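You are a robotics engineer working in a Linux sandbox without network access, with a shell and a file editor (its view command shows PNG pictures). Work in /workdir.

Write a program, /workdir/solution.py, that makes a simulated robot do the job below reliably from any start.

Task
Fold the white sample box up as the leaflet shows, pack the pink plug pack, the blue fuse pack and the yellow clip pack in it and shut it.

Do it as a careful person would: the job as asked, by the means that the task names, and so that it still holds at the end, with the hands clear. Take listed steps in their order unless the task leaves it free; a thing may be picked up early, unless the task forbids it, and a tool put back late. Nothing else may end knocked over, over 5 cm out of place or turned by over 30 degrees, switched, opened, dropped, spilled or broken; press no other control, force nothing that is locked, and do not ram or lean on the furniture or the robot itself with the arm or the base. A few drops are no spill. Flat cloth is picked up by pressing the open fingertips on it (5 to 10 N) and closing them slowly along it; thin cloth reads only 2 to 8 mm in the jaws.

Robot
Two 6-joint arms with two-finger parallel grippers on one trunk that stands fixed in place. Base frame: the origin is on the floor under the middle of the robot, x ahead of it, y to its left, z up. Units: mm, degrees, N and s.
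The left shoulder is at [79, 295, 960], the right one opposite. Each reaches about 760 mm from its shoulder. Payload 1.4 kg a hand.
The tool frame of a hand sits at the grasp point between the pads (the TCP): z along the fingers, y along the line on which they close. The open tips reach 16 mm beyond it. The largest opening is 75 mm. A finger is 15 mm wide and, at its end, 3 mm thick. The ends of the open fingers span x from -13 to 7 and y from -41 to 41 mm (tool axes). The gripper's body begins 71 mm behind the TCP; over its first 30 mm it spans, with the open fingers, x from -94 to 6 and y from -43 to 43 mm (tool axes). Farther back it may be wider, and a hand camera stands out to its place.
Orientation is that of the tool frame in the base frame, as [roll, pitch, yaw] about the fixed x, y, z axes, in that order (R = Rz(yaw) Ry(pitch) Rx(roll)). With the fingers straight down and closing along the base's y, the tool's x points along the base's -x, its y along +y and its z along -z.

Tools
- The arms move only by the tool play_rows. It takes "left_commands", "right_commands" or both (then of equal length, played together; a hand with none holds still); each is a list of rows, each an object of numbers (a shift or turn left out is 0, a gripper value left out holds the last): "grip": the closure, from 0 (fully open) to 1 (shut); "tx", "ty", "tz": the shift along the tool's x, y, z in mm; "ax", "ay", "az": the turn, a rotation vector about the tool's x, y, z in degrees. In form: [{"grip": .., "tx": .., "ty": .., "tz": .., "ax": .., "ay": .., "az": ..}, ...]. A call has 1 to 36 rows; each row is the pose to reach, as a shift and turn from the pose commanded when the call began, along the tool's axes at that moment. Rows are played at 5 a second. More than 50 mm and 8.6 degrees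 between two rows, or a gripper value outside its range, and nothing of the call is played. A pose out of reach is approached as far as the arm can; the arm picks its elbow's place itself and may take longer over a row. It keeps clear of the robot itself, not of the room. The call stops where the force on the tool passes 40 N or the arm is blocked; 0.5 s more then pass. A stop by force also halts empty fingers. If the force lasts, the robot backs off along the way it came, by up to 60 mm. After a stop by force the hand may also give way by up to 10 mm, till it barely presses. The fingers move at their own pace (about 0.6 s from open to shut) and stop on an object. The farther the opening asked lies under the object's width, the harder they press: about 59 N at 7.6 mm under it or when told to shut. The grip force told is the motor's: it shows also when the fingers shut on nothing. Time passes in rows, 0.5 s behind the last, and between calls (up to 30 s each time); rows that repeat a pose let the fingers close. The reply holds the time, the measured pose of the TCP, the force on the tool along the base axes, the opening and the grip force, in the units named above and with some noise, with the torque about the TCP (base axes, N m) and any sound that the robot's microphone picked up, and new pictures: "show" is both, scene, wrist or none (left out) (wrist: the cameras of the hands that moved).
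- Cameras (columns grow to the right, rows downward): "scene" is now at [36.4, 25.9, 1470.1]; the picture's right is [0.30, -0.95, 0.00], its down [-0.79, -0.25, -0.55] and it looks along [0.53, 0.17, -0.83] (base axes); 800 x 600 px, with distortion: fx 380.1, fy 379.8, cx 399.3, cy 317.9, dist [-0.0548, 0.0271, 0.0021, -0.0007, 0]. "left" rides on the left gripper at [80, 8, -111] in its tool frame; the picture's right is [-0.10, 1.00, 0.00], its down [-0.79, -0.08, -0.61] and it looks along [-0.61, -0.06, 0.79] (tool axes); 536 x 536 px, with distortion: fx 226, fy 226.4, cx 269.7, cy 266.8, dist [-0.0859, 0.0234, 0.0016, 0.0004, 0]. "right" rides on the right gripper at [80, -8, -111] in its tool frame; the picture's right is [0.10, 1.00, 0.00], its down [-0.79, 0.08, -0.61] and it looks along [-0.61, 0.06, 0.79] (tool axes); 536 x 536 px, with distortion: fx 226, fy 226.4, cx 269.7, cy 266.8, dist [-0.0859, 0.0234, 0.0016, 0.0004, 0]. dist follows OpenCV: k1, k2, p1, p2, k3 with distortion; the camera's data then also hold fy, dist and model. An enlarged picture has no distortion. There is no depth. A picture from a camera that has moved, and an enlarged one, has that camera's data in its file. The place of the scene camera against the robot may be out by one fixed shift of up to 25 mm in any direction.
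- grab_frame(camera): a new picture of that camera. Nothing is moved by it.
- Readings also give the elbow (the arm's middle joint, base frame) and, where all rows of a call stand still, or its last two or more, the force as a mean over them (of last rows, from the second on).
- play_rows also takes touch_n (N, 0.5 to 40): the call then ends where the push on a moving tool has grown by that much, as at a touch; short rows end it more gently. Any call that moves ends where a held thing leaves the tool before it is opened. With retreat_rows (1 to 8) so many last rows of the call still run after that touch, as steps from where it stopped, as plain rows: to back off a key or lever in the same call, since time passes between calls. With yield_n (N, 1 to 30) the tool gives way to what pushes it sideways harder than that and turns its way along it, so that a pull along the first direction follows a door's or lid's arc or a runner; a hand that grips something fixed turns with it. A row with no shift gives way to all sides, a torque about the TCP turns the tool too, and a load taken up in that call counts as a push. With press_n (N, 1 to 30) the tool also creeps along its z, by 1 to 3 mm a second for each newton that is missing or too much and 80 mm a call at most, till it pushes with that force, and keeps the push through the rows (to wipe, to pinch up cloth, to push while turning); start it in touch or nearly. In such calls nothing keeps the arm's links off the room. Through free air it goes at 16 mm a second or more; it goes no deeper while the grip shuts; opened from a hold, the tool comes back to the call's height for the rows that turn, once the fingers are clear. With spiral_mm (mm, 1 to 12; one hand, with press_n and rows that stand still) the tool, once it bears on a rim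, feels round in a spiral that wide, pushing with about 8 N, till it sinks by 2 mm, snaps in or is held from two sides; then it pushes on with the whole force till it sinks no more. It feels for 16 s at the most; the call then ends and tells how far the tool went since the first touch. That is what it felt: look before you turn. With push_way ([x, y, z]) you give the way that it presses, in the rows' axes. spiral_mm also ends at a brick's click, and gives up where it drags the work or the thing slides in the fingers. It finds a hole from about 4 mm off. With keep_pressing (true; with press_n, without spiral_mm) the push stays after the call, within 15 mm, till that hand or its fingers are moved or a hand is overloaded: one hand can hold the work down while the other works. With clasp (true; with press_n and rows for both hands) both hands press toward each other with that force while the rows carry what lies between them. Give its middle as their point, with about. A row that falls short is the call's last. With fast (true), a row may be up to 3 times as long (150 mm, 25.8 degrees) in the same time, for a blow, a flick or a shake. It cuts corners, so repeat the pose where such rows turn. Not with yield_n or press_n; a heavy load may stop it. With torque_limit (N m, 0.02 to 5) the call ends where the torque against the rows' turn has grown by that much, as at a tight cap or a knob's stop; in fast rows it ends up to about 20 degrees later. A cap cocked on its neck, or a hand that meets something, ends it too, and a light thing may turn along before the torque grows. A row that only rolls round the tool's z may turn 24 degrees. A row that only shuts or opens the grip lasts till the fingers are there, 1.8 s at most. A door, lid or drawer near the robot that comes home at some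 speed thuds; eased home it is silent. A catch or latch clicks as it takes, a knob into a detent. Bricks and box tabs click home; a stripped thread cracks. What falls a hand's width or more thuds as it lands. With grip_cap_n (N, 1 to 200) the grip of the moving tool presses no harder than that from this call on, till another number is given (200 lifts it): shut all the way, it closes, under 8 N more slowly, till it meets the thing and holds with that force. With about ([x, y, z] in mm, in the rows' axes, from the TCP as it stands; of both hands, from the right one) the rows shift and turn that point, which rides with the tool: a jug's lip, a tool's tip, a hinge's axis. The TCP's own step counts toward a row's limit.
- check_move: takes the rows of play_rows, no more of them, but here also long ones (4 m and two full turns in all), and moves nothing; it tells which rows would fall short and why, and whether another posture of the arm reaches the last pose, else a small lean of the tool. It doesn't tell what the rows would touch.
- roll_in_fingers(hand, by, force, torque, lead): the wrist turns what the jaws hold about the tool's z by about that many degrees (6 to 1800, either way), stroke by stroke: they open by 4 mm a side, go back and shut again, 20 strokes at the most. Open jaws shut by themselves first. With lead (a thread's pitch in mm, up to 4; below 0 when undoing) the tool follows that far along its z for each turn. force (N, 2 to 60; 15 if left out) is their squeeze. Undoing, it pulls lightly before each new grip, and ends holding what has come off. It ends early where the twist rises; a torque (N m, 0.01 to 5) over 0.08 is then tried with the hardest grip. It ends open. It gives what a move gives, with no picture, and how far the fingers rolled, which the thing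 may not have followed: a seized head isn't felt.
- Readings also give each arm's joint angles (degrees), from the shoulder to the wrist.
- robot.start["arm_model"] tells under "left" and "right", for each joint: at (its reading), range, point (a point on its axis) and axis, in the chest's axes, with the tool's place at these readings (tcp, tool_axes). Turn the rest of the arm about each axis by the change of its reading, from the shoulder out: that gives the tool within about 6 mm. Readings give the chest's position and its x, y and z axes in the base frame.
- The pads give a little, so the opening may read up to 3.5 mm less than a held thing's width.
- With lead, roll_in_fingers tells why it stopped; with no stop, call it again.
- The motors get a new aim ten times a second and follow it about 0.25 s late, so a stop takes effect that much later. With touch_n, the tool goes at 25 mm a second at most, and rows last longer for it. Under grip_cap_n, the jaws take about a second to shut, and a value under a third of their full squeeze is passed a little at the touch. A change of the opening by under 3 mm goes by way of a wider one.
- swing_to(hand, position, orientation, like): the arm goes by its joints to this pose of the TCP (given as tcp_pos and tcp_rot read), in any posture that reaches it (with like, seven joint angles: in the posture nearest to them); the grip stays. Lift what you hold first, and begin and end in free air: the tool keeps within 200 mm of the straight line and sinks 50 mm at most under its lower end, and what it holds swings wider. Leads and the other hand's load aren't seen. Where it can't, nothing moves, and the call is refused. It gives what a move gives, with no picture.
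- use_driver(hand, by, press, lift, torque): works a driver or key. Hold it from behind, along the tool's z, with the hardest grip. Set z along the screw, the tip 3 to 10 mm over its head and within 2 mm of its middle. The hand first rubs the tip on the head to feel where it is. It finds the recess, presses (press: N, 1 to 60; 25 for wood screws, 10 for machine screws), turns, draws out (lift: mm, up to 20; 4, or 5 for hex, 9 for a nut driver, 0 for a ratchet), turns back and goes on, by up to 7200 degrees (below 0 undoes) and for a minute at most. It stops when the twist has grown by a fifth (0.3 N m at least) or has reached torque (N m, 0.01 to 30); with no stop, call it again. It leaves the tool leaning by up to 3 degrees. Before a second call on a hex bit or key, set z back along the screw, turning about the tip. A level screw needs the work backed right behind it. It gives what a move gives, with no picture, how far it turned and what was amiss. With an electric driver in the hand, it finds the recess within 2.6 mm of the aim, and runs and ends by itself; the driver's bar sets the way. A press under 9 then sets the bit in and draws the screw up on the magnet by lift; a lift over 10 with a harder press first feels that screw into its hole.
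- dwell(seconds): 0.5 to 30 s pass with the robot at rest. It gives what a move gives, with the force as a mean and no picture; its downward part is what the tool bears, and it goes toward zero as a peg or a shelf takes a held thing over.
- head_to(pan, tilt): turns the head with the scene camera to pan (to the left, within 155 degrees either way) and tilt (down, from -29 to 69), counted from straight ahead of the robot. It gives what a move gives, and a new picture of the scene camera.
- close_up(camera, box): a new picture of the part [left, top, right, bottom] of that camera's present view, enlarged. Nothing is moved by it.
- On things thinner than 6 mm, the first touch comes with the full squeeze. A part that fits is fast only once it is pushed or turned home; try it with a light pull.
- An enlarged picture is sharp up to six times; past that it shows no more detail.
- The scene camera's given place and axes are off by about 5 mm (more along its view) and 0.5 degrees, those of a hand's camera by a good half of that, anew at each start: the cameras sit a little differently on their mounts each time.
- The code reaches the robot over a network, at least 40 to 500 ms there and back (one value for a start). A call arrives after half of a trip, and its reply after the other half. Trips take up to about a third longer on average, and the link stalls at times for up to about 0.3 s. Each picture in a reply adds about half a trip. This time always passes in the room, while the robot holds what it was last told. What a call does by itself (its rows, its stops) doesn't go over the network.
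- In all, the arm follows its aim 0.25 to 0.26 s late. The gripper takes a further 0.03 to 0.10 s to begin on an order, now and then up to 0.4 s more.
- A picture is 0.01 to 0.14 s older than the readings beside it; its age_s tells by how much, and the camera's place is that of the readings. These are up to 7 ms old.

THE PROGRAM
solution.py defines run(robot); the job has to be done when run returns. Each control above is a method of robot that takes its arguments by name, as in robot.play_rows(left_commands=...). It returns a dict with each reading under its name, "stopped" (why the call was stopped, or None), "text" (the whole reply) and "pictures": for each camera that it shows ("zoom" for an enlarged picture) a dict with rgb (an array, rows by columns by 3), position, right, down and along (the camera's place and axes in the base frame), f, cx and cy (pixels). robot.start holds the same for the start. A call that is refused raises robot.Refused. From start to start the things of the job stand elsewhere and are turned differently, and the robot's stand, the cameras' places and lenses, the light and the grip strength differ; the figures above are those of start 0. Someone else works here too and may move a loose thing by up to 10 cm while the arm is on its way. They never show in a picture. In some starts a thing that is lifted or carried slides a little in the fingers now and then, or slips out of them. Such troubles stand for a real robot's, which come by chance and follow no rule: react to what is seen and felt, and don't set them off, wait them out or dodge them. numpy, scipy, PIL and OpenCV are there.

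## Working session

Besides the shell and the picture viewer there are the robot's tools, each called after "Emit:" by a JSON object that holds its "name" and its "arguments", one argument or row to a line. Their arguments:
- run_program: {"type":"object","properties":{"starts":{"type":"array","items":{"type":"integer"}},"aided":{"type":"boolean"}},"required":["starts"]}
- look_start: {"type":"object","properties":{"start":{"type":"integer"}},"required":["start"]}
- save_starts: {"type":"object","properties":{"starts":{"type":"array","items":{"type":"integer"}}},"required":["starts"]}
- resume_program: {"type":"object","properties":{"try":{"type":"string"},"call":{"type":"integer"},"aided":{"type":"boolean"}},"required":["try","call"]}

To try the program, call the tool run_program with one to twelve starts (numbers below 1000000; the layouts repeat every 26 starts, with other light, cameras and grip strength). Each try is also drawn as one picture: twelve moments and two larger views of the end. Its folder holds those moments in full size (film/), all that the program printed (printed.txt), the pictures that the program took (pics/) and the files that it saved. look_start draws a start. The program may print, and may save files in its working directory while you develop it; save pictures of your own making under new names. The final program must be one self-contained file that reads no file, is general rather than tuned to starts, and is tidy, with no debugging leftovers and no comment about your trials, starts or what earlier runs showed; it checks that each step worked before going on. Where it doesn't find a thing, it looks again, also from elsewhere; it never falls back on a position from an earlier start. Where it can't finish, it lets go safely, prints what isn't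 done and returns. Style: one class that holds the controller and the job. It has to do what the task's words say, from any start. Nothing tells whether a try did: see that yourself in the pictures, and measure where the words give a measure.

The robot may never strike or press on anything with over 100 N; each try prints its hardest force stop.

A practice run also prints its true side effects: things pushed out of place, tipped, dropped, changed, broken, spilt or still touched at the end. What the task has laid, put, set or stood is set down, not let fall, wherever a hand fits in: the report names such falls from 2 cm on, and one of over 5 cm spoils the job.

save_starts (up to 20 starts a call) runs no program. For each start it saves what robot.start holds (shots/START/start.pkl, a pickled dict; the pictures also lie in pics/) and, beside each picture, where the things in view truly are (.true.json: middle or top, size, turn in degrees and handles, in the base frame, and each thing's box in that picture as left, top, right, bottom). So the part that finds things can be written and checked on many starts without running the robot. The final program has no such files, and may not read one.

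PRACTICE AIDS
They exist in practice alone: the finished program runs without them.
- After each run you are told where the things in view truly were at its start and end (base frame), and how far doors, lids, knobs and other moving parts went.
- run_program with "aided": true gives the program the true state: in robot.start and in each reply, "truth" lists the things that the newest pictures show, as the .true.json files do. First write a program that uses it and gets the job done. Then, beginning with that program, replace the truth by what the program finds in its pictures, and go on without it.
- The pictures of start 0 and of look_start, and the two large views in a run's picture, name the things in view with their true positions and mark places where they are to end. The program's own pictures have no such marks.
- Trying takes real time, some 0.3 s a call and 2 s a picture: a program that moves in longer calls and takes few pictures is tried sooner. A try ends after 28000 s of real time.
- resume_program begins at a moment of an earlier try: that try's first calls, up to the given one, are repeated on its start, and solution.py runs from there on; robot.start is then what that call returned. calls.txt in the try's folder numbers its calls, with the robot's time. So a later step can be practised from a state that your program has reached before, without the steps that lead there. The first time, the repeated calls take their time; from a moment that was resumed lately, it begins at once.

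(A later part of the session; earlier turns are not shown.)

```bash
cd /workdir; ./tf 076_start58 345 402; echo; ./tf 076_start58 515 565
```

```text
346 r [3.1 -56.8 67.6][-2 -2 0] w0 f82 r19 i10 E87 87 S75 77 | 348 r [6.1 -87.2 64.7][1 1 0] w0 f59 r15 i8 E79 80 S75 77 
350 r [6.6 -128.2 63.1][2 1 -0] w0 f45 r13 i7 E78 78 S75 77 | 356 LOOK t989/1129/139 0.67 0.64 c0.35 [-17.9 -3.1 18.2] f48 r8 
 press 2 | 358 l [1.5 29.3 64.1][-1 0 1] w75 f45 r13 i7 E78 78 S75 77 
361 l [-2.4 23.4 32 ][2 -1 16] w53 f41 r13 i7 E88 85 S92 89 | == r [-19.5 47.6 -20 25 1.5 8 ]
364 r [8.6 -96.3 61.4][0 0 0] w10 f55 r14 i7 E89 87 S92 89 | 366 r [8 -84 66][-2 -2 -0] w20 f69 r14 i7 E89 88 S92 89 
368 r [4.5 -71.4 64.3][-2 -4 0] w25 f79 r18 i9 E89 89 S92 90 | 370 r [1.3 -61.3 55.7][-2 -4 1] w25 f90 r20 i10 E90 90 S92 90 
372 r [1.4 -61.6 56.4][-1 -2 1] w25 f90 r19 i10 E90 90 S92 90 | 374 r [2.4 -61 58.3][-3 -5 2] w25 f90 r18 i10 E90 90 S92 90 
376 r [5.2 -60.6 60.8][-2 -4 0] w25 f90 r18 i10 E90 90 S92 90 | 378 r [-1.2 -69.1 42.7][-1 -3 5] w25 f89 r15 i7 E90 90 S92 90 
380 r [-0.5 -68.5 41.7][-3 -5 10] w25 f91 r15 i7 E90 90 S92 90 | == r [-24.7 6 0 28.2 1 4 ]
385 r [0.1 -64.9 45.1][-1 -6 2] w24 f91 r17 i7 E90 90 S90 89 | 387 r [-1.4 -63.5 40.5][-2 -7 15] w23 f91 r26 i7 E91 91 S89 88 
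389 r [-1.6 -63.2 38.8][-3 -8 17] w21 f91 r26 i7 E92 92 S88 88 | 391 r [-0.3 -62.5 39.3][-4 -9 19] w23 f91 r30 i7 E100 100 S87 87 
393 r [4.4 -61.4 46.3][-5 -7 17] w28 f91 r33 i7 E101 101 S86 86 | 395 r [5.5 -61.1 46.8][-4 -5 19] w28 f91 r34 i7 E101 101 S86 86 
397 r [5.3 -60.8 46.4][-4 -5 21] w28 f91 r36 i7 E101 101 S86 86 | 399 r [5.2 -60.7 45.9][-5 -6 21] w28 f91 r36 i7 E101 101 S86 86 
401 r [5.3 -60.4 44.9][-6 -7 22] w28 f91 r39 i7 E101 101 S86 86 | 401 ASTRAY Astray something was in the right hand's way

517 LOOK t1335/1621/221 0.58 0.58 0.53 c0.29 [-18.2 1.2 20 ] f88 r-1 | press 2
519 l [-3 28.6 64.2][0 0 1] w73 f52 r52 i7 E78 80 S78 80 | 523 LOOK t1361/1638/225 0.6 0.67 [-17.9 1.1 20.1] 
 == r [-19.5 47.6 -20 25 1.5 8 ] | 528 r [7.2 -93.3 63.2][-1 -1 1] w10 f49 r52 i7 E88 86 S92 88 
530 r [6.7 -81.3 66.8][-3 -3 1] w20 f51 r52 i7 E88 86 S92 88 | 532 r [6 -69.6 64.2][-1 -1 1] w25 f58 r60 i8 E89 87 S92 88 
534 r [4.1 -58.3 58.4][0 -1 0] w25 f64 r69 i9 E89 87 S92 89 | 536 r [3.7 -59.2 59.1][2 1 1] w25 f64 r69 i9 E89 87 S92 89 
538 r [5.3 -60.8 59.2][1 2 1] w25 f64 r69 i9 E89 87 S92 89 | 540 r [-0.5 -65.4 41.6][1 -1 5] w25 f56 r91 i12 E89 87 S92 89 
542 r [-0.3 -69.2 36.2][-3 -4 10] w25 f49 r102 i12 E89 87 S92 90 | == r [-24.7 6 0 28.2 1 4 ]
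547 r [1.7 -42.9 53.5][0 -1 1] w24 f82 r67 i7 E93 90 S81 82 | 549 r [1.6 -41.6 49.2][0 0 9] w23 f86 r74 i6 E99 96 S83 84 
551 r [9.9 -50.4 45.7][1 -1 12] w22 f73 r88 i6 E87 87 S86 86 | 553 r [13.3 -68.1 34.5][-1 -3 12] w22 f42 r106 i10 E86 86 S90 90 
555 r [15.2 -66.1 40.3][-2 -5 13] w28 f41 r108 i11 E92 92 S91 91 | 557 r [15.3 -65.2 40.8][-2 -7 13] w28 f41 r108 i11 E94 94 S91 91 
559 r [15.1 -64.6 40.5][-1 -6 15] w28 f42 r108 i11 E97 97 S91 91 | 561 r [14.8 -63.4 40.6][-2 -8 16] w27 f42 r107 i11 E101 101 S91 91 
563 r [14.9 -62.5 40.4][-3 -9 18] w27 f43 r107 i11 E106 106 S91 91 | 563 ASTRAY Astray something was in the right hand's way
```

```bash
cd /workdir; ./tf 076_start52 268 335; echo; ./tf 076_start60 255 315
```

```text
268 LOOK t745/909/105 0.83 0.75 c0.46 [-62.2 -101.1 4.2] f48 r7 | press 2
270 l [-0.3 29 60 ][-0 -1 1] w70 f46 r4 i15 E86 86 S80 81 | 273 l [-3 22 34][2 0 16] w52 f45 r4 i15 E88 88 S92 92 
 == r [-19.5 47.6 -20 25 1.5 8 ] | 277 r [6.3 -94.6 60.1][-1 -2 -1] w10 f62 r5 i16 E89 89 S92 92 
279 r [6.2 -84.3 61.3][-1 -4 -0] w20 f76 r5 i16 E89 89 S92 92 | 281 r [5.4 -73.1 60.5][-0 -2 1] w25 f88 r6 i17 E90 90 S92 92 
283 r [4.8 -64.8 58.5][-0 -6 2] w25 f90 r14 i26 E90 90 S92 92 | 285 r [4.5 -64.1 58.4][-0 -4 3] w25 f90 r14 i28 E90 90 S92 92 
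287 r [4.6 -63.7 58.2][-1 -6 2] w25 f91 r15 i28 E90 90 S92 92 | 289 r [4.9 -55.9 46.5][1 -1 6] w25 f91 r50 i33 E90 90 S92 92 
291 r [4.9 -55.1 39.4][-0 -3 8] w25 f90 r70 i35 E90 90 S92 92 | == r [-24.7 6 0 28.2 1 4 ]
296 r [3.2 -51.5 42.5][0 -2 0] w24 f91 r75 i22 E90 90 S88 89 | 298 r [4.4 -55 29.8][-0 -0 5] w23 f88 r97 i32 E90 90 S90 90 
300 r [5.6 -56.5 23.7][-0 0 7] w22 f88 r98 i44 E90 90 S90 90 | 302 r [4.1 -55.7 14.3][-0 1 4] w23 f88 r98 i56 E90 90 S90 90 
304 r [4.2 -51.1 3.3][1 1 5] w28 f88 r96 i57 E90 90 S90 90 | 306 r [5.3 -51.4 3.1][1 1 4] w28 f88 r96 i57 E90 90 S90 90 
 == r [-13 22 0 18 0 0] | 307  5 (right hand): the held thing left the tool; the commanded pose is now
308 r [4.2 -55.5 4.7][-1 -3 0] w20 f88 r77 i89 E89 89 S88 88 | 310 l [3.3 13.8 1.8][1 0 19] w0 f88 r76 i88 E89 89 S88 88 
312 r [6.2 -56.9 4.5][0 1 0] w18 f88 r75 i90 E89 89 S88 88 | 314 r [5.5 -59.5 5 ][0 1 0] w8 f90 r70 i110 E90 90 S88 88 
316 r [5.6 -58.4 6.1][-0 -1 -0] w16 f89 r70 i106 E90 90 S88 88 | 318 r [6.3 -57.2 21.8][0 2 0] w18 f89 r70 i105 E90 90 S88 88 
 == r [-3 7 0 0 0 25] | 320 r [6.1 -59.1 22.2][-1 -1 0] w10 f90 r70 i108 E90 90 S88 88 
321 heard: click, click'] | 322 r [5 -61.9 2.1][-0 -1 11] w9 f90 r81 i99 E90 90 S89 89 
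324 r [4.2 -62.2 0.4][1 1 21] w9 f90 r81 i99 E90 90 S89 89 | 326 r [4 -61.8 0.2][-0 -2 22] w9 f90 r81 i99 E90 90 S89 89 
 == r [-41 64 0 55 0 0] | 328 r [4.5 -60.7 1.4][1 1 14] w9 f90 r81 i100 E90 90 S89 89 
330 r [5.6 -59.4 3.7][-2 -5 -1] w9 f90 r81 i100 E90 90 S89 89 | 332 r [6.1 -55.3 9.6][-0 -0 0] w32 f89 r80 i98 E90 90 S89 89 
334 r [1.3 -60.9 59 ][0 0 -2] w55 f89 r80 i98 E90 90 S89 89 | == r [-5 60 0 0 0 0]

256 l [-2.4 27.1 59.2][2 1 -1] w71 f42 r5 i22 E85 87 S80 78 | 258 l [0.1 28.8 61.3][-1 -1 -0] w71 f42 r5 i22 E85 87 S80 78 
261 l [-4.9 24.7 33.5][2 -0 17] w52 f41 r5 i22 E89 87 S92 90 | == r [-19.5 47.6 -20 25 1.5 8 ]
264 r [8.8 -94.3 60.5][-1 -2 1] w10 f58 r6 i24 E89 88 S92 90 | 266 r [7.4 -83.4 63.4][-1 -3 0] w20 f71 r6 i24 E89 89 S92 90 
268 r [7.1 -69.8 63.8][-1 -2 1] w25 f83 r8 i28 E89 89 S92 90 | 270 r [7.1 -57.7 60.3][-1 -3 2] w25 f90 r12 i36 E90 90 S92 90 
272 r [6.6 -52.5 50.6][1 -1 8] w25 f90 r22 i52 E90 90 S92 90 | 274 r [6.6 -56.6 36.3][1 0 6] w25 f88 r24 i101 E90 90 S92 90 
 == r [-24.7 6 0 28.2 1 4 ] | 279 r [3.3 -49.8 44.2][-1 -2 -1] w24 f90 r14 i90 E91 91 S83 80 
281 r [4 -52.5 38 ][1 0 7] w23 f90 r15 i100 E91 91 S82 81 | 282  7 (right hand): the held thing left the tool; the commanded pose is now
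283 r [5 -51.7 36.6][0 -0 9] w34 f87 r16 i106 E89 89 S83 83 | 285 l [1.2 16.2 0.6][0 0 21] w0 f87 r16 i106 E89 89 S83 83 
287 r [5.4 -53.1 34.9][0 2 7] w22 f87 r16 i108 E89 89 S83 83 | 289 r [5.9 -53.4 24.8][-0 1 5] w23 f90 r22 i123 E90 90 S85 85 
291 r [6.9 -48.7 3.5][-0 1 1] w28 f90 r19 i128 E90 90 S86 86 | 293 r [7.5 -48.1 2.8][-0 0 3] w28 f90 r19 i128 E90 90 S86 86 
295 r [7.4 -48.3 2.8][0 2 2] w28 f90 r19 i128 E90 90 S86 86 | 297 r [7.1 -48.6 2.8][2 4 1] w28 f90 r19 i128 E90 90 S86 86 
299 r [7.1 -48.7 2.9][2 4 -1] w29 f90 r19 i128 E90 90 S86 86 | == r [-13 22 0 18 0 0]
301 r [7 -48.5 2.9][-1 -2 -1] w25 f90 r22 i129 E90 90 S87 87 | 303 r [7.6 -49.2 3 ][1 2 0] w24 f90 r23 i129 E90 90 S87 87 
305 r [7.5 -49.5 3.3][-0 1 -1] w24 f90 r23 i129 E90 90 S87 87 | 307 r [7.4 -50.6 4.4][3 6 -8] w23 f90 r26 i129 E90 90 S87 87 
309 r [6 -53 4][1 3 -8] w20 f90 r32 i128 E90 90 S88 88 | 311 r [4.3 -56.1 7.1][1 6 -9] w19 f90 r37 i126 E90 90 S88 88 
313 r [6.2 -59.2 40 ][-1 -1 1] w16 f88 r22 i117 E89 89 S86 86 | 313 ASTRAY Astray something was in the right hand's way
314 swing_to 842.1 [([0.3, -0.5, 1.2], 0.0), ([-0.8, 0.8, 1.0], 17.8)] ['sto | 
```

```bash
cd /workdir; W=200 ./tr 076_start58 350 366; echo; W=200 ./tr 076_start58 401 412; cat src/90_dev.py | sed -n 1,148p
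```

```text
350 r [6.6 -128.2 63.1] F [2 1 -0] w0 front=45 rim=13 inner=7 NFE=78 FFE=78 NS=75 FS=77 
355 glance 0.64 [-2.5 2.1 -0.1]
355 glance 0.64 [-2.5 2.1 -0.1]
355 glance 0.63 [-2.5 2.1 -0.1]
356 LOOK t989/1129/139 0.67 0.64 c0.35 [-17.9 -3.1 18.2] front=48 rim=8 
 way front ('right', 'front', 1) 24
 press 2
358 l [1.5 29.3 64.1] F [-1 0 1] w75 front=45 rim=13 inner=7 NFE=78 FFE=78 NS=75 FS=77 
359 glance 0.53 [0.6 0.6 0.1]
361 l [-2.4 23.4 32 ] F [2 -1 16] w53 front=41 rim=13 inner=7 NFE=88 FFE=85 NS=92 FS=89 
 follow right [-19.5 47.6 -20 25 1.5 8 ]
364 r [8.6 -96.3 61.4] F [0 0 0] w10 front=55 rim=14 inner=7 NFE=89 FFE=87 NS=92 FS=89 
366 r [8 -84 66] F [-2 -2 -0] w20 front=69 rim=14 inner=7 NFE=89 FFE=88 NS=92 FS=89 

401 r [5.3 -60.4 44.9] F [-6 -7 22] w28 front=91 rim=39 inner=7 NFE=101 FFE=101 NS=86 FS=86 
401 ASTRAY Astray something was in the right hand's way
408 glance 0.51 [-1.1 1.5 0.4]
408 glance 0.48 [-1.1 1.5 0.4]
408 glance 0.51 [-1.1 1.5 0.5]
409 LOOK t1084/1300/171 0.58 0.57 0.51 c0.37 [-16.6 -0.8 19.2] front=53 rim=14 
 way front ('right', 'front', 1) 24
 press 2
411 l [-1 29.2 63.4] F [-1 -0 0] w74 front=52 rim=19 inner=7 NFE=78 FFE=80 NS=78 FS=80 
412 glance 0.28 [0.7 -0.1 -1.2]
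import pickle, base64, time
np.set_printoptions(precision=1,suppress=True,linewidth=200)
TN={'':'floor','front wall':'front','wall top':'rim','inner wall':'inner','back wall':'back','lid':'lid','lid flap':'flap'}
for a,b in (('left','near'),('right','far')):
    TN.update({a+' side':b+' side',a+' front ear':b+' front ear',a+' back ear':b+' back ear',a+' lid wing':b+' wing'})
def short(n): return ''.join(w[0] for w in n.split()).upper() if ' ' in n else n
class Spy:
    def __init__(s,r,n=0): s.r=r; s.n=n; s.start=r.start; s.Refused=r.Refused; s.truth={}; s.fresh={}; s.log=open('log.txt','w'); s.calls=[]
    def __getattr__(s,k):
        f=getattr(s.r,k)
        def g(**kw):
            s.n+=1
            r=f(**kw)
            for t in r.get('truth') or []:
                n=t['name']
                if n.startswith('white sample box') and n[17:] in TN: n=TN[n[17:]]
                s.truth[n]=t
            if r.get('truth'): s.fresh={TN.get(t['name'][17:]):t for t in r['truth'] if t['name'].startswith('white sample box')}
            odd=[l for l in r['text'].split('\n') if not l.startswith(('left_','right_','clock','chest','head')) and 'joints allow' not in l and 'stops so far' not in l and 'an f, cx' not in l]
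            print(s.n,k,r.get('clock'),[ (np.array(r[h+'_wrist_force']).tolist(),r[h+'_gripper_width']) for h in HANDS if h+'_wrist_force' in r],odd,r.get('stopped') or '',file=s.log,flush=True)
            for c,p in (r.get('pictures') or {}).items(): p['call']=s.n
            return r
        return g
class Dev(BoxJob):
    verbose=False; cheat=False; t0=time.time(); c0=time.process_time()
    shown=['front','rim','inner','near front ear','far front ear','near side','far side']
    def __init__(s,robot,state=None):
        s.aided=robot.start.get('truth') is not None
        if state:
            s.__dict__.update(pickle.loads(base64.b64decode(state))); s.robot=Spy(robot,s.ncall); s.reading=s.saved_reading
            if 'scene' in s.__dict__: s.lens={**OLD_LENS,'scene':s.__dict__.pop('scene')}
            for k,v in dict(set_down=set(),clicks=0,presses_home=0,setbacks=0,unsure=set(),holder=None,leaflet=pose([170,0,0]),packs={}).items(): s.__dict__.setdefault(k,v)
            for c,p in s.lens.items(): p['rgb']=np.zeros((600,800,3) if c=='scene' else (536,536,3),np.uint8)
            s.aided=True
        else: super().__init__(Spy(robot))
    def state(s):
        d={k:v for k,v in s.__dict__.items() if k not in('robot','reading','verbose','cheat','shown','views') and not callable(v)}
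        d['saved_reading']={k:v for k,v in s.reading.items() if k not in('pictures','truth','text','arm_model')}; d['ncall']=s.robot.n
        d['lens']={c:{k:v for k,v in p.items() if k!='rgb' and isinstance(k,str)} for c,p in s.lens.items()}
        return d
    def keep(s):
        with open('states.pkl','ab') as f: pickle.dump((s.robot.n,pickle.dumps(s.state())),f)
    def move(s,*a,**k):
        r=super().move(*a,**k); s.keep()
        if s.verbose: s.trace(a[0])
        return r
    def say(s,*a): print('#',*a,file=s.robot.log,flush=True)
    def trace(s,h):
        if DRY: return
        f={}
        if s.aided and s.verbose>1: s.robot.grab_frame(camera=h); f=s.robot.fresh
        s.say(s.robot.n,'   ',h[0],s.tip(h),'F',s.force(h).round(),'w%.0f'%s.reading[h+'_gripper_width'],' '.join(f"{short(n)}={f[n]['now']:.0f}" for n in s.shown if n in f),'tilt %s'%f['floor']['tilt'] if f.get('floor',{}).get('tilt',0)>1 else '')
    def true_box(s):
        f=s.robot.fresh; ang={**s.angle,**{n:t['now'] for n,t in f.items() if n and 'now' in t}}
        names=[n for n in f if n and 'centre' in f[n] and 'wing' not in n and n!='inner']
        if len(names)<3: return None
        mid=lambda n:(np.min(PANELS[n][3],0)+np.max(PANELS[n][3],0))/2
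        a=np.array([apply(s.panel_pose(n,ang),[*mid(n),1.5]) for n in names])[:,:2]; b=np.array([f[n]['centre'] for n in names])[:,:2]
        za=(a-a.mean(0))@[1,1j]; zb=(b-b.mean(0))@[1,1j]; yaw=np.degrees(np.angle((zb*za.conj()).sum())); R=turn('z',yaw)
        return pose([*(b.mean(0)-R[:2,:2]@a.mean(0)),750],R)
    def spot_box(s,camera,*a):
        r=super().spot_box(camera,*a); s.views.append((camera,(r[2][0].get('call'),r[2][1],inv(s.box0)@s.box@r[1],round(float(r[0]),2)))); return r
    def read_angles(s,views,*panels):
        if DRY:
            n=panels[0]
            s.clicks+=2*(s.angle['front']>80)
            if len(panels)==1 or ' ear' in n: s.angle[n]=min({'rim':10,'flap':58}.get(n,90),s.angle[n]+(45 if ' ear' not in n else 90))
        else: super().read_angles(views,*panels)
    clear=0
    def look(s,*panels):
        s.verbose=False; s.clear_hands(); s.views=[]; s.box0=s.box; before=pickle.dumps(s.state()); T={}; note=''
        try: super().look(*panels)
        finally:
            if s.aided and not DRY and panels:
                s.robot.grab_frame(camera='scene'); T={n:t['now'] for n,t in s.robot.fresh.items() if n and 'now' in t}
                if 'rim' in T and 'inner' in T: note='(%.0f+%.0f)'%(T['rim'],T['inner'])*('rim' in panels); T['rim']=(T['rim']+T['inner'])/2
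                else: T.pop('rim',0)
                T.pop('inner',0)
            with open('looks.pkl','ab') as f: pickle.dump(dict(n=s.robot.n,state=before,panels=panels,views=s.views,truth=T,got=dict(s.angle)),f)
        s.say(s.robot.n,'LOOK t%.0f/%.0f/%.0f'%(s.reading['clock'],time.time()-s.t0,time.process_time()-s.c0),*[v and v[3] for _,v in s.views],'c%.2f'%s.clear*bool(panels),to_step(s.box)[[0,1,5]],' '.join(f'{short(n)}={a:.0f}'+(f'/{T[n]:.0f}' if n in T else '') for n,a in s.angle.items() if n in panels or abs(a-T.get(n,a))>6),note)
        for n in panels:
            if abs(s.angle[n]-T.get(n,s.angle[n]))>9: s.say("  MISREAD",n)
        s.keep()
    def fit_box(s,view,reach,*a,**k):
        s.score=1
        if DRY: return pose(),1
        r=super().fit_box(view,reach,*a,**k); s.score=r[1]
        if view[0].get('on hand'): s.say(s.robot.n,'  glance %.2f'%r[1],to_step(r[0])[[0,1,5]])
        return r
    def fit_arm(s,h):
        r=super().fit_arm(h); n=len(s.sightings[h])
        if n>4: s.say(s.robot.n,'  cal',h,n,h in s.tip_rays,s.joint_error[h],'res',r[:6*n].reshape(-1,6).std(0),'sag',s.sag[h])
        return r
    def calibrated(s,h): return h in s.sighted_at if DRY else super().calibrated(h)
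    def find_blank(s):
        if DRY: s.table=pose([458.36,42.52,750],turn('z',-4.73)); s.arm_base={h:inv(s.table) for h in HANDS}; s.scene_base=inv(s.table)
        else: super().find_blank()
        s.say('began',int(s.t0-BUILT),'table',to_step(s.table)[[0,1,2,5]])
    def spot_pack(s,view,name,within=np.inf,most_miss=2.4):
        if DRY and name in s.packs: return True
        r=super().spot_pack(view,name,within,most_miss)
        s.say(s.robot.n,'  pack',name[:4],within if within<99 else '',r and (to_step(inv(s.box)@s.packs[name][0])[[0,1,5]],s.packs[name][1])); return r
    def slide_box(s,shift): s.say('  slide',to_step(shift)[[0,1,5]]); super().slide_box(shift)
    def plan_pinch(s,*a):
        top,way=super().plan_pinch(*a); s.say('  pinch',a[0],top,way and (way[0],way[1][:2,3],way[2:]),'inset %.0f'%a[1]); return top,way
    def straddle_way(s,*a):
        w=super().straddle_way(*a); s.say('  way',*a,w[3]); return w
    def attempt(s,act,panels):
        if LIMIT*60<time.time()-BUILT<4*3600: raise Stuck('wall clock limit')
        def told():
            try: act()
            except (Astray,s.robot.Refused) as e: s.say(s.robot.n,'  ASTRAY',type(e).__name__,str(e)[:200]); raise
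        super().attempt(told,panels)
    def follow(s,way,rows,**k):
        s.say('  follow',way[0],np.array(rows[-1][:6])); s.verbose=2
        if DRY and rows[-1]==CLAMP[-1]: s.robot.r.block=8
        try: return super().follow(way,rows,**k)
        finally: s.verbose=False
    def press_ears(s,ears,*a):
        s.say('  press',len(ears)); s.verbose=2*(len(ears)>1)
        try: super().press_ears(ears,*a)
        finally: s.verbose=False
    def carry(s,name,hand,grasp,width,goal):
        s.say('  carry',name,hand,width,'lean %.0f'%np.degrees(np.arccos(-grasp[2,2])),to_step(goal)[[0,1,5]]); s.verbose=1
        if DRY: s.robot.r.block=width
        super().carry(name,hand,grasp,width,goal)
        if DRY: s.robot.r.block=0
    def fit_angles(s,*a):
        if not DRY: super().fit_angles(*a)
    def fold_front(s):
        try: super().fold_front()
        except Stuck as e: s.say('FRONT FAILED',e); print('FRONT FAILED'); raise
    def stow(s,*a):
        try: super().stow(*a)
        except Stuck as e: s.say('PACK FAILED',e); print('PACK FAILED')
    def bend(s,n,*a):
        try: super().bend(n,*a)
        except Stuck as e:
            if 'side' in n or 'rim' in n: raise
            s.say('BEND FAILED',e); print('BEND FAILED',n)
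    def shut_box(s):
        s.shown=['back','lid','flap','near wing','far wing']; super().shut_box()
    def clearness(s,*a): return 1 if DRY else super().clearness(*a)
    def snap(s,tag,c=(0,40,0),r=170):
        p,_=s.enlarge(apply(s.box,np.array(c)+np.array([[r*.7,0,0],[-r*.7,0,0],[0,r,0],[0,-r,0]])))
        cv2.imwrite(f'snap_{s.robot.n:03d}_{tag}.jpg',p['rgb'][...,::-1])
DRY=False
OLD_LENS={'left': {'f': 226.0, 'cx': 269.7, 'cy': 266.8, 'fy': 226.4, 'dist': np.array([-0.0859,  0.0234,  0.0016,  0.0004,  0.    ])}, 'right': {'f': 226.0, 'cx': 269.7, 'cy': 266.8, 'fy': 226.4, 'dist': np.array([-0.0859,  0.0234,  0.0016,  0.0004,  0.    ])}}
```

```bash
cd /workdir; cat src/25_look.py src/30_hold.py
```

```text
    # ---------------------------------------------------------------- seeing the box as it is folded

    @staticmethod
    @cache
    def slab(name):
        """The planes that bound a panel, and which of them are white: all but the cut edges."""
        planes = np.insert(borders(PANELS[name][3]), 2, 0, 1)
        creases = [(*p[1], 0, 1) for n, p in PANELS.items() if name in (n, p[0])]
        white = abs(planes @ np.transpose(creases)).min(1) < 0.1
        return np.vstack([planes, (0, 0, 1, -CARD), (0, 0, -1, 0)]), np.r_[white, True, True]

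    def shade(self, eye, points, frames, reach=np.inf):
        """What the rays from an eye through some points meet first: cut edge, background, steep or level face.

        With a reach of 1 the rays end at the points.
        """
        rays, nearest, shades = points - eye, np.full(len(points), reach), np.full(len(points), BACKGROUND)
        for name, frame in frames.items():
            planes, white = self.slab(name)
            planes = planes @ inv(frame)
            rate = planes[:, :3] @ rays.T + 1e-9
            far = -(planes @ [*eye, 1])[:, None] / rate
            enter = np.where(rate < 0, far, -np.inf)
            hit = enter.max(0) < np.minimum(np.where(rate > 0, far, np.inf).min(0), nearest)
            kinds = np.where(white, np.where(planes[:, 2] > 0.75, LEVEL, STEEP), CUT)
            nearest[hit], shades[hit] = enter.max(0)[hit], kinds[enter[:, hit].argmax(0)]
        return shades

    def box_edges(self, view, span, angles=None, names=PANELS):
        """Pairs of points some pixels to the light and to the dark side of the edges in view, and which surely show."""
        picture, camera = view
        eye, pairs = apply(inv(self.box), camera[:3, 3]), []
        frames = {n: self.panel_pose(n, angles) for n in PANELS}
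        for name, height in product(names, (0, CARD)):
            points, normals = self.rim_points(tuple(PANELS[name][3]), 2.5 + span / 2)
            points, along = apply(frames[name], points + [0, 0, height]), np.cross([0, 0, 1], normals) @ frames[name][:3, :3].T
            across = unit(np.cross(along, points - eye)) * norm(points - eye, axis=1)[:, None] * span / picture["f"]
            pairs.append(np.stack([points + across, points - across], 1))
        pairs = np.vstack(pairs)
        pixels = self.project(picture, camera, apply(self.box, pairs[:, 0]))
        seen = ((pixels > 0) & (pixels < picture["rgb"].shape[1::-1])).all(1) & ~self.behind_own_hand(picture, pixels)
        pairs = pairs[seen]
        close = 0.52 * pairs + 0.48 * pairs[:, ::-1]
        shades = self.shade(eye, np.reshape([pairs, close], (-1, 3)), frames).reshape(2, -1, 2)
        pairs, (light, dark) = np.vstack([pairs, pairs[:, ::-1]]), np.hstack([shades, shades[..., ::-1]]).T
        edge = (light.min(1) >= STEEP) & (dark.max(1) <= BACKGROUND)
        return pairs[edge], (light - dark).min(1)[edge] > 1, light.min(1)[edge] == STEEP

    @staticmethod
    def balanced(picture):
        """A picture's colours, with the white card at 1."""
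        rgb = np.asarray(picture["rgb"], np.float32)
        light, lightest = (rgb[rgb.min(2) >= level] for level in np.percentile(rgb.min(2), (80, 94)))
        return rgb / np.median(light / light.mean(1, keepdims=True), 0) / lightest.mean()

    def agreement(self, view, span, pairs, shaded=False):
        """From -1 to 1, how clearly a picture is light at the first and dark at the second point of each pair.

        Where the card may lie in shade, a change of tint will do as well.
        """
        picture, camera = view
        if span not in picture:
            colours = self.balanced(picture)
            grey = np.maximum(1.8 * colours.min(2) - 0.8 * colours.max(2), 0)
            grey, red, blue = (cv2.GaussianBlur(c, (0, 0), 0.2 + span / 3) for c in (grey, colours[..., 0], colours[..., 2]))
            picture[span] = np.log(grey + 0.3) / 0.4, np.log((red + 0.1) / (blue + 0.1)) / 0.25
        pixels = self.project(picture, inv(self.box) @ camera, pairs)
        lighter = self.sample(picture[span][0], pixels) @ [1, -1]
        if np.any(shaded):
            lighter = np.where(shaded, np.maximum(lighter, abs(self.sample(picture[span][1], pixels) @ [1, -1])), lighter)
        return np.tanh(lighter)

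    def fit_box(self, view, reach, angles=None, names=PANELS, spans=(8, 4, 2, 1.5, 1.5)):
        """The shift of the box on the table, within some reach, that suits a picture best, and how well it suits.

        The search goes from coarse to fine, and follows the best few shifts up.
        """
        best, step = np.zeros((1, 3)), min(reach, 6.0)
        for span in spans:
            pairs, sure, steep = (a[::1 + int(reach / 40)] for a in self.box_edges(view, span, angles, names))
            pairs, sure, steep = (a[sure | (span > 3)] for a in (pairs, sure, steep))
            places = step * np.arange(-int(reach / step), int(reach / step) + 1)
            tries = (best[:, None] + list(product(places, places, places[abs(places) < 100]))).reshape(-1, 3)
            shifts, weights = pose(tries * [1, 1, 0], turn("z", 0.4 * tries[:, 2])), np.where(sure, 1, 0.5)
            scores = np.hstack([self.agreement(view, span, moved_by(some[:, None], pairs), steep & ~sure) @ weights
                                for some in np.array_split(shifts, 1 + len(shifts) // 500)]) / max(weights.sum(), 20)
            order = np.argsort(0.015 * np.log1p(norm(tries, axis=1)) - scores)
            best, reach, step = tries[order[:int(span ** 1.5)]], step, step / 2.2
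        return shifts[order[0]], scores[order[0]]

    def evidence(self, views, span, angles=None, names=PANELS):
        """How much some pictures speak for each point on the edges of some panels, and how much of an edge it stands for."""
        parts = []
        for view in views:
            pairs, sure, steep = self.box_edges(view, span, angles, names)
            pixels, seen = self.project(*view, apply(self.box, pairs)), self.agreement(view, span, pairs, steep) - 0.3
            marks = np.c_[pixels.mean(1), 8 * unit(pixels[:, 0] - pixels[:, 1])]
            crowd = np.maximum(1 - cdist(marks, marks) / 10, 0).sum(1)
            parts.append([np.where(seen > 0, seen, np.maximum(seen, -0.4) * np.where(sure, 2.2, 0.5)), 1 / crowd])
        return np.hstack(parts)

    def fit_angles(self, views, span, choices):
        """Set some panels to those of some angles that suit some pictures best."""
        def merit(angles):
            return np.dot(*self.evidence(views, span, angles)) - 0.02 * sum(abs(a - self.angle[n]) for n, a in angles.items())

        possible = [np.unique(np.minimum(angles, MOST_BEND.get(name, 180))) for name, angles in choices.items()]
        self.angle.update(max((dict(zip(choices, angles)) for angles in product(*possible)), key=merit))

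    @staticmethod
    def rides_on(name, panels):
        return name is not None and (name in panels or BoxJob.rides_on(PANELS[name][0], panels))

    def spot_box(self, camera, names, reach=24):
        """How well the box is seen within some reach of its place, how far it seems shifted, and that enlarged view.

        The named panels stand as they stood; the view has room for the others to have swung open.
        """
        flat = {n: 0 for n in PANELS if n not in names}
        points = np.vstack([self.box_points(a) for a in ({}, flat, {n: 90 * (PANELS[n][0] in names) for n in flat})])
        view = self.enlarge(np.vstack([apply(self.box, points) + c * (reach, reach, 0) for c in CORNERS]), camera)
        fits = [self.fit_box(view, reach, None, names)]
        if flat and fits[0][1] < 0.66:
            fits += [self.fit_box(view, reach), self.fit_box(view, reach, flat, names)]
        shift, score = max(fits, key=lambda fit: fit[1])
        return score, shift, view

    def find_box(self, names):
        """Find the box by some of its panels: at its place, else around it, else from elsewhere; a close view of it."""
        def spot_at(place):
            self.box = place
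            score, shift, view = self.spot_box(camera, names)
            return score, place @ shift, view

        last = self.box
        for camera in ("scene", "left"):
            finds = [spot_at(last)]
            if finds[0][0] < 0.66:
                elsewhere = last @ self.spot_box(camera, names, 132)[1]
                if apart(finds[0][1], elsewhere) > 8:
                    finds.append(spot_at(elsewhere))
            best, self.box, close_view = max(finds, key=lambda find: find[0])
            if best > 0.36:
                return close_view
        self.box = last
        raise Stuck("the box was lost from sight")

    def read_angles(self, views, panel, *carrier):
        """See how far a panel is folded, and maybe one that it rides on: first one by one, and if in doubt together."""
        def refine(name, reach):
            self.fit_angles(views, 2.5, {name: np.arange(-6, 127, 3) if reach is None else self.angle[name] + np.r_[-reach:reach + 1:3]})
            self.fit_angles(views, 1.5, {name: self.angle[name] + np.linspace(-3, 3, 9)})

        for name, reach in [(n, 21) for n in carrier] + [(panel, None)] + [(n, 6) for c in carrier for n in (c, panel)]:
            refine(name, reach)
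        if carrier and self.clearness(views, [panel, *carrier]) < 0.25:
            self.fit_angles(views, 3, {n: np.arange(0, 105, 4) for n in (panel, *carrier)})
            for name in (*carrier, panel):
                refine(name, 3)

    def clearness(self, views, panels):
        """How clearly some pictures show the edges of some panels, and of those that ride on them."""
        names = [n for n in PANELS if self.rides_on(n, panels)]
        seen, lengths = self.evidence(views, 2.5, names=names)
        return seen @ lengths / (lengths.sum() + 3)

    def look(self, *panels):
        """Park the hands, and see where the box is and, from two sides, how far some of its panels are folded.

        The other raised panels may have crept a little, so they are read anew as well.
        """
        self.clear_hands()
        steady = [n for n in PANELS if not self.rides_on(n, panels)]
        views = [self.find_box(steady)]
        if panels:
            score, shift, (picture, camera) = self.spot_box("left", steady)
            views += [(picture, self.box @ inv(self.box @ shift) @ camera)] * int(score > 0.5)
            self.read_angles(views, *panels)
            self.clear = self.clearness(views, panels)
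            for name in steady:
                if self.angle[name] > 30:
                    self.fit_angles(views, 2, {name: self.angle[name] + np.r_[-20 if "side" in name else -8:9:2]})

    def approach(self, hand, goal, opening):
        """Travel to a pose at the box, and make sure that nobody has moved the box meanwhile."""
        self.travel(hand, goal, opening)
        shift, score = self.fit_box(self.hand_view(hand), 3, spans=(3, 2, 1.5))
        if score < 0.5 or apart(goal, shift @ goal) > 6:
            before = self.box
            self.look()
            if apart(before, self.box) > 3:
                raise Astray("the box has moved")
            self.travel(hand, goal, opening)

    def attempt(self, act, panels):
        """Act as far as it goes, and look at some panels."""
        try:
            act()
        except (Astray, self.robot.Refused) as why:
            print("Broke an attempt off:", why)
        self.look(*panels)

    def repeat(self, act, panels, done, tries, failure):
        """Make attempts till a step is done."""
        setbacks = 0
        for _ in range(tries):
            if done():
                return
            self.setbacks, before = setbacks, dict(self.angle)
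            self.attempt(act, panels)
            setbacks += not panels or self.angle[panels[0]] < before[panels[0]] + 6
        if failure and not done():
            raise Stuck(failure)

    def whims(self, count):
        """Numbers to add to the merits of some plans, so that another plan is chosen after a setback."""
        return np.random.default_rng(self.setbacks).uniform(0, 5 * self.setbacks, count)

    # ---------------------------------------------------------------- holding the box down

    @staticmethod
    def merged(*bulks):
        """One set of balls out of several, each of which may hold many poses."""
        return (np.vstack([c.reshape(-1, 3) for c, _ in bulks]),
                np.concatenate([np.broadcast_to(r, c.shape[:-1]).ravel() for c, r in bulks]))

    def raised(self, angles=None):
        """The panels that do not lie flat."""
        return [n for n in PANELS if self.panel_pose(n, angles)[2, 2] < 0.99]

    def plan_hold(self, hand, spots, force, work, stages):
        """The best pose in which shut fingers press on one of some spots, and how much room it has.

        It keeps clear of the balls that the working hand sweeps, and of the panels at each of some stages.
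        """
        spot, way, lean, spin = (a.ravel() for a in np.meshgrid(
            range(len(spots)), np.arange(0, 360, 15), np.arange(10, 59, 8), np.arange(0, 360, 30)))
        rotations = turn("z", way) @ turn("y", lean) @ turn("z", spin) @ DOWN
        corners = np.c_[np.clip(-40 * rotations[:, 2, :2], (-6, -2.7), (7, 2.7)), np.full(len(spot), TIP)]
        tools = placed(np.array([[*s, CARD] for s in spots])[spot], rotations, corners)
        aims = self.pushing(hand, tools, [0, 0, -force])
        room = np.minimum(self.reach_room(hand, tools), self.reach_room(hand, aims) + 12)
        cost = 0.12 * lean + 1.0 * spot + self.whims(len(spot))
        best = (-np.inf, -np.inf, None)
        for k in np.argsort(cost - np.minimum(room, 25)):
            if min(room[k], 25) - cost[k] <= best[0]:
                break
            bulk = self.bulk(hand, tools[k], 0)
            least = min(25, room[k], self.world_gap(bulk) + 5, self.gap(bulk, work) - 12)
            if least - cost[k] > best[0]:
                least = min(least, self.gap(self.bulk(hand, aims[k], 0), work) - 10,
                            *(self.card_gap(bulk, self.raised(s), s) + 15 for s in stages if self.raised(s)))
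            if least - cost[k] > best[0]:
                best = (least - cost[k], least, tools[k])
        return best[1:]

    def hold_for(self, strokes, spots, force, stages, go):
        """Choose one of some strokes, and press the box down with the other hand, clear of it.

        A stroke is its merit, its hand, and that hand's poses, aims and openings.
        """
        best, tried = (-np.inf, None, None), []
        for stroke in strokes:
            merit, hand, tools, aims, openings = stroke[:5]
            if merit <= best[0] or len(tried) == 8:
                break
            if any(h == hand and norm(to_step(inv(t) @ tools[0])[3:]) < 35 for h, t in tried):
                continue
            tried.append((hand, tools[0]))
            some = np.linspace(0, len(tools) - 1, 5).round().astype(int)
            work = self.merged(*[self.bulk(hand, np.array([tools[k], aims[k], pose([0, 0, 45]) @ tools[k]]), openings[k])
                                 for k in some])
            room, hold = self.plan_hold(other(hand), spots, force, work, stages)
            if room > 5 and merit + min(room - 18, 0) > best[0]:
                best = (merit + min(room - 18, 0), stroke[1:], hold)
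        _, stroke, hold = best
        if stroke is None:
            raise Astray("there is no room for both hands at the box")
        holder = other(stroke[0])
        go(holder, pose([0, 0, 14]) @ hold, 0)
        self.move(holder, [pose([0, 0, -4]) @ hold, self.pushing(holder, hold, [0, 0, -force])], 10.0)
        self.holder = holder
        return stroke

    def let_up(self, hand):
        """Take the load off the holding hand and lift it a little."""
        tool, self.holder = inv(self.box) @ self.where(hand), None
        self.move(hand, [tool, pose([0, 0, 18]) @ tool], 14.0)
```

```bash
cd /workdir; cat src/10_arm.py; grep -h ' cal ' runs/076_start58/log.txt | tail -4; for s in 52 53 54 55 56 57 58 59 60 61 62 64; do echo $s $(grep ' cal right' runs/076_start$s/log.txt | tail -1 | cut -c1-150) $(grep 'way front' runs/076_start$s/log.txt | head -1 | awk '{print $NF}'); done
```

```text
    # ---------------------------------------------------------------- the arms

    def read_pose(self, hand):
        roll, pitch, yaw = self.reading[hand + "_tcp_rot"]
        return pose(self.reading[hand + "_tcp_pos"], turn("z", yaw) @ turn("y", pitch) @ turn("x", roll))

    def forward(self, hand, joints):
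        """The tool's pose in the base frame at these joint angles."""
        q = np.radians(joints)
        upper, fore, wrist = q[..., 1], q[..., 1] + q[..., 2] - np.radians(ELBOW_BEND), q[..., 1:4].sum(-1)
        out = SHOULDER_OUT + UPPER_ARM * np.sin(upper) + FOREARM * np.sin(fore) + WRIST_LINK * np.sin(wrist)
        up = UPPER_ARM * np.cos(upper) + FOREARM * np.cos(fore) + WRIST_LINK * np.cos(wrist)
        rotation = (turn("z", joints[..., 0]) @ turn("y", np.degrees(wrist)) @ turn("x", joints[..., 4])
                    @ turn("z", joints[..., 5]))
        centre = self.shoulder[hand] + np.stack([out * np.cos(q[..., 0]), out * np.sin(q[..., 0]), up], -1)
        return pose(centre + rotation @ WRIST_TO_TCP, rotation)

    def inverse(self, hand, poses):
        """The joint angles for poses in the base frame; out of reach, the elbow leaves its range."""
        x, z = poses[..., :3, 0], poses[..., :3, 2]
        centre = poses[..., :3, 3] - poses[..., :3, :3] @ WRIST_TO_TCP - self.shoulder[hand]
        swing = np.arctan2(centre[..., 1], centre[..., 0])
        radial = np.stack([np.cos(swing), np.sin(swing), 0 * swing], -1)
        across = np.cross([0, 0, 1], radial)
        wrist = np.arctan2((z * radial).sum(-1), z[..., 2]) % (2 * np.pi)
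        lean = -np.arcsin(np.clip((z * across).sum(-1), -1, 1))
        unrolled = unit(np.cross(across, z))
        roll = np.arctan2((np.cross(unrolled, x) * z).sum(-1), (unrolled * x).sum(-1))
        out = (centre * radial).sum(-1) - SHOULDER_OUT - WRIST_LINK * np.sin(wrist)
        up = centre[..., 2] - WRIST_LINK * np.cos(wrist)
        stretch = (out ** 2 + up ** 2 - UPPER_ARM ** 2 - FOREARM ** 2) / (2 * UPPER_ARM * FOREARM)
        bend = np.arccos(np.clip(stretch, -1, 1)) - np.arccosh(np.maximum(stretch, 1))
        upper = np.arctan2(out, up) - np.arctan2(FOREARM * np.sin(bend), UPPER_ARM + FOREARM * np.cos(bend))
        elbow = bend + np.radians(ELBOW_BEND)
        return np.degrees(np.stack([swing, upper, elbow, wrist - upper - elbow, lean, roll], -1))

    def true_pose(self, hand, read):
        """Where the tool truly is in the table frame when the motors read this pose."""
        return self.arm_base[hand] @ self.forward(hand, self.inverse(hand, read) + self.joint_error[hand])

    def joints_for(self, hand, poses):
        return self.inverse(hand, inv(self.arm_base[hand]) @ poses) - self.joint_error[hand]

    @staticmethod
    def within_range(joints, margin):
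        """The nearest joint angles that the arm can take; an overstretched arm is drawn in along itself."""
        joints = joints + np.maximum(JOINT_LOW[2] + margin - joints[..., 2:3], 0) * [0, -0.49, 1, -0.51, 0, 0]
        return np.clip(joints, JOINT_LOW + margin, JOINT_HIGH - margin)

    def where(self, hand):
        return self.true_pose(hand, self.read_pose(hand))

    def aim(self, hand):
        return self.arm_base[hand] @ self.forward(hand, self.aimed[hand] + self.joint_error[hand])

    def force(self, hand):
        """The force on the tool along the box's axes."""
        force = self.reading.get(hand + "_mean force") or self.reading[hand + "_wrist_force"]
        return (self.table @ self.box)[:3, :3].T @ force

    def pushing(self, hand, tools, forces, point_in_tool=(0, 0, TIP), most=MOST_GIVE):
        """The poses to ask for so that the soft arm stays at poses and pushes with forces, both in the box frame."""
        frame = inv(self.box) @ self.arm_base[hand]
        joints = self.inverse(hand, inv(frame) @ tools)
        nudged = frame @ self.forward(hand, joints[..., None, :] + np.vstack([np.zeros(6), np.eye(6)]) * 0.01)
        tips = nudged[..., :3, 3] + (nudged[..., :3, :3] * np.asarray(point_in_tool)[..., None, None, :]).sum(-1)
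        levers = (tips[..., 1:, :] - tips[..., :1, :]) / 1000 / np.radians(0.01)
        turns = (levers * np.asarray(forces, float)[..., None, :]).sum(-1) / JOINT_STIFFNESS
        give = 950 * norm((levers * turns[..., None]).sum(-2), axis=-1, keepdims=True)
        return frame @ self.forward(hand, joints + np.degrees(turns) / np.maximum(give / most, 1))

    @staticmethod
    def spread(start, poses, step, angle=7.0):
        """Poses along straight lines through the given ones, at most a row apart."""
        rows = []
        for goal in poses:
            whole = to_step(inv(start) @ goal)
            count = max(1, int(np.ceil(max(norm(whole[:3]) / step, norm(whole[3:]) / angle) - 0.05)))
            rows += list(start @ from_step(np.outer(np.arange(1, count + 1) / count, whole)))
            start = goal
        return rows

    def rows_for(self, hand, tools, step, openings):
        """The motor poses and grips of the rows that lead through poses in the box frame.

        The motors are asked for a little more than the aim, against sag and friction; the last aim and lead are
        returned too.
        """
        rows, grips, last, aimed, lead = [self.command[hand]], [], self.aim(hand), self.aimed[hand], self.lead[hand]
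        for tool, width in zip(self.box @ np.array(tools), np.broadcast_to(openings, len(tools))):
            for joints in self.within_range(self.joints_for(hand, np.array(self.spread(last, [tool], step))), 0.5):
                parts = 1 + int(abs(joints - aimed)[2] / np.interp(joints[2], (40, 80), ELBOW_STEPS))
                for change in [(joints - aimed) / parts] * parts:
                    aimed = aimed + change
                    lead = lead + (JOINT_LAG * np.sign(change) - self.sag[hand] - lead) * (1 - np.exp(-abs(change)))
                    rows += self.spread(rows[-1], [self.forward(hand, aimed + lead)], 47.0, 8.1)
            grips, last = grips + [1 - float(width) / FULL_OPENING] * (len(rows) - 1 - len(grips)), tool
        return rows[1:], grips, aimed, lead

    def move(self, hand, tools, step=30.0, opening=None, rest=0, **options):
        """Lead a hand through poses in the box frame, with one opening or one for each; False if it was stopped."""
        rows, grips, aimed, lead = self.rows_for(hand, list(tools) or [inv(self.box) @ self.aim(hand)], step,
                                                 self.opening[hand] if opening is None else opening)
        rows, grips = np.array(rows + rows[-1:] * rest), grips + grips[-1:] * rest
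        self.opening[hand] = (1 - grips[-1]) * FULL_OPENING
        for first in range(0, len(rows), MOST_ROWS):
            steps = to_step(inv(self.command[hand]) @ rows[first:first + MOST_ROWS]).tolist()
            commands = [dict(zip(("tx", "ty", "tz", "ax", "ay", "az"), s), grip=g) for s, g in zip(steps, grips[first:])]
            self.reading = self.robot.play_rows(**{hand + "_commands": commands}, **options)
            self.clicks += self.reading["text"].count("click")
            self.command[hand], self.aimed[hand], self.lead[hand] = rows[first:first + MOST_ROWS][-1], aimed, lead
            for halted in HANDS if self.reading["stopped"] else [hand] * (hand + " hand out of reach" in self.reading["text"]):
                self.commanded(halted, self.read_pose(halted))
                self.unsure.add(halted)
            if self.reading["stopped"]:
                return False
        return True

    def push(self, hand, *course, **options):
        """Move a hand, and break the attempt off if it is stopped."""
        if not self.move(hand, *course, **options):
            raise Astray("the %s hand was stopped" % hand)

    def wait(self, seconds):
        self.reading = self.robot.dwell(seconds=seconds)

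    def commanded(self, hand, command):
        self.command[hand], self.lead[hand] = command, -self.sag[hand]
        self.aimed[hand] = self.inverse(hand, command) + self.sag[hand]

    def swing(self, hand, goal):
        """Go by the joints to a pose in the base frame; False if the arm finds no way."""
        angles = Rotation.from_matrix(goal[:3, :3]).as_euler("xyz", degrees=True)
        try:
            self.reading = self.robot.swing_to(hand=hand, position=goal[:3, 3].tolist(), orientation=angles.tolist())
        except self.robot.Refused:
            return False
        self.commanded(hand, self.read_pose(hand) if self.reading["stopped"] else goal)
        self.unsure.discard(hand)
        return True

    def regain(self, hand):
        """After a stop it isn't known which pose the rows count from; set it anew, a little higher."""
        for _ in range(3):
            joints = self.within_range(self.inverse(hand, pose([0, 0, 10]) @ self.read_pose(hand)), 3)
            if self.swing(hand, self.forward(hand, joints)):
                return
            self.move(hand, [pose([0, 0, 30]) @ inv(self.box) @ self.where(hand)])

    def tip(self, hand):
        """Where the middle between a hand's fingertips is in the box frame."""
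        return apply(inv(self.box) @ self.where(hand), (0, 0, TIP))

    def settle(self, hand, within):
        """In free air, learn how the arm sags, and make up for what the fingertips are still off their aim."""
        for attempt in range(5):
            short = np.clip(self.aimed[hand] - self.inverse(hand, self.read_pose(hand)), -1, 1)
            off = norm(apply(inv(self.box) @ self.aim(hand), (0, 0, TIP)) - self.tip(hand))
            self.sag[hand] = self.sag[hand] - 0.25 * short * (attempt == 0 and hand not in self.unsure)
            if off < within:
                return
            if off > 20 or hand in self.unsure:
                raise Astray("the %s hand did not get to its place" % hand)
            self.lead[hand] = self.lead[hand] + 0.8 * short
            self.move(hand, [])
# 20   cal left 7 True [-0.1  0.4  0.7  2.3 -0.8  2.6] res [0.5 1.2 1.  0.8 0.8 0.5] sag [-0.  -0.   0.1 -0.   0.  -0.1]
# 33   cal right 5 True [-0.2 -0.4  1.1  5.  -1.3 -3.3] res [3.6 3.5 0.8 0.6 0.8 0.6] sag [ 0.   0.  -0.   0.1  0.   0.1]
# 36   cal right 6 True [-0.1 -0.1  1.4  4.5 -1.7 -1.7] res [3.5 2.7 0.7 0.5 1.  0.6] sag [ 0.   0.  -0.   0.  -0.1  0. ]
# 38   cal right 7 True [-0.1 -0.2  2.1  4.  -1.6 -1.4] res [3.7 2.6 0.7 0.5 1.  0.9] sag [-0.  -0.   0.1 -0.1 -0.1 -0. ]
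52 # 37 cal right 7 True [-0.1 0.5 0.5 -1.7 -1.5 2.1] res [1.1 0.5 1.2 0.9 1.2 0.6] sag [-0. -0.1 -0.1 -0. -0. -0.1] 8
53 # 38 cal right 7 False [-0.3 0.5 0. -3.1 -2. 1.2] res [1. 1.5 1.1 0.9 0.6 0.6] sag [ 0. -0.1 0.1 -0. -0. 0. ] 28
54 # 38 cal right 7 True [ 0. 0.4 0.6 -1.3 0.2 -0.7] res [0.7 0.9 0.4 0.6 0.8 0.3] sag [-0. -0. 0.1 -0.1 -0.1 0. ] 8
55 # 37 cal right 7 True [-0. 1.1 0.7 -1.7 0.2 -3.3] res [1.2 1.1 0.6 0.6 0.8 0.6] sag [ 0. -0.1 -0. 0. 0.1 0.1] 28
56 # 38 cal right 7 True [-0.1 0.2 0.1 0.4 0.3 1.2] res [1.1 1.3 1.3 0.6 0.7 0.4] sag [ 0. -0. -0.2 0.1 0.1 0. ] 32
57 # 38 cal right 7 True [-0.1 0.4 0.1 -0.2 0.2 -2.7] res [0.9 0.9 0.5 0.6 0.7 0.5] sag [ 0. -0.2 0.2 -0.1 -0. 0. ] 32
58 # 38 cal right 7 True [-0.1 -0.2 2.1 4. -1.6 -1.4] res [3.7 2.6 0.7 0.5 1. 0.9] sag [-0. -0. 0.1 -0.1 -0.1 -0. ] 24
59 # 37 cal right 7 True [ 0.4 0.4 -0.2 4.3 3.9 -0.1] res [0.7 1. 0.7 1.1 0.9 0.3] sag [ 0.1 -0.1 0.2 -0. 0.1 0. ] 8
60 # 37 cal right 7 True [-0. 0.2 0.1 -0.4 0.1 2.3] res [0.7 0.5 0.5 0.9 0.9 0.5] sag [ 0. -0.1 0.2 -0.1 0. 0.1] 8
61 # 38 cal right 7 True [ 0.1 -0.1 0.8 1.5 0.9 -0.6] res [0.8 1. 1.3 0.9 0.6 0.2] sag [-0. -0.1 -0. 0.1 0. -0. ] 24
62 # 38 cal right 7 True [0.1 0.8 0.6 2.3 1.3 0.2] res [0.9 0.6 0.6 0.5 0.8 0.4] sag [-0. -0.2 0.3 -0.2 0. -0. ] 8
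64 # 39 cal right 7 True [-0. 0.8 0.3 -1. -0.4 -0. ] res [1. 1. 0.8 0.6 0.7 0.6] sag [-0. -0.2 0.1 0.2 -0. -0. ] 32
```

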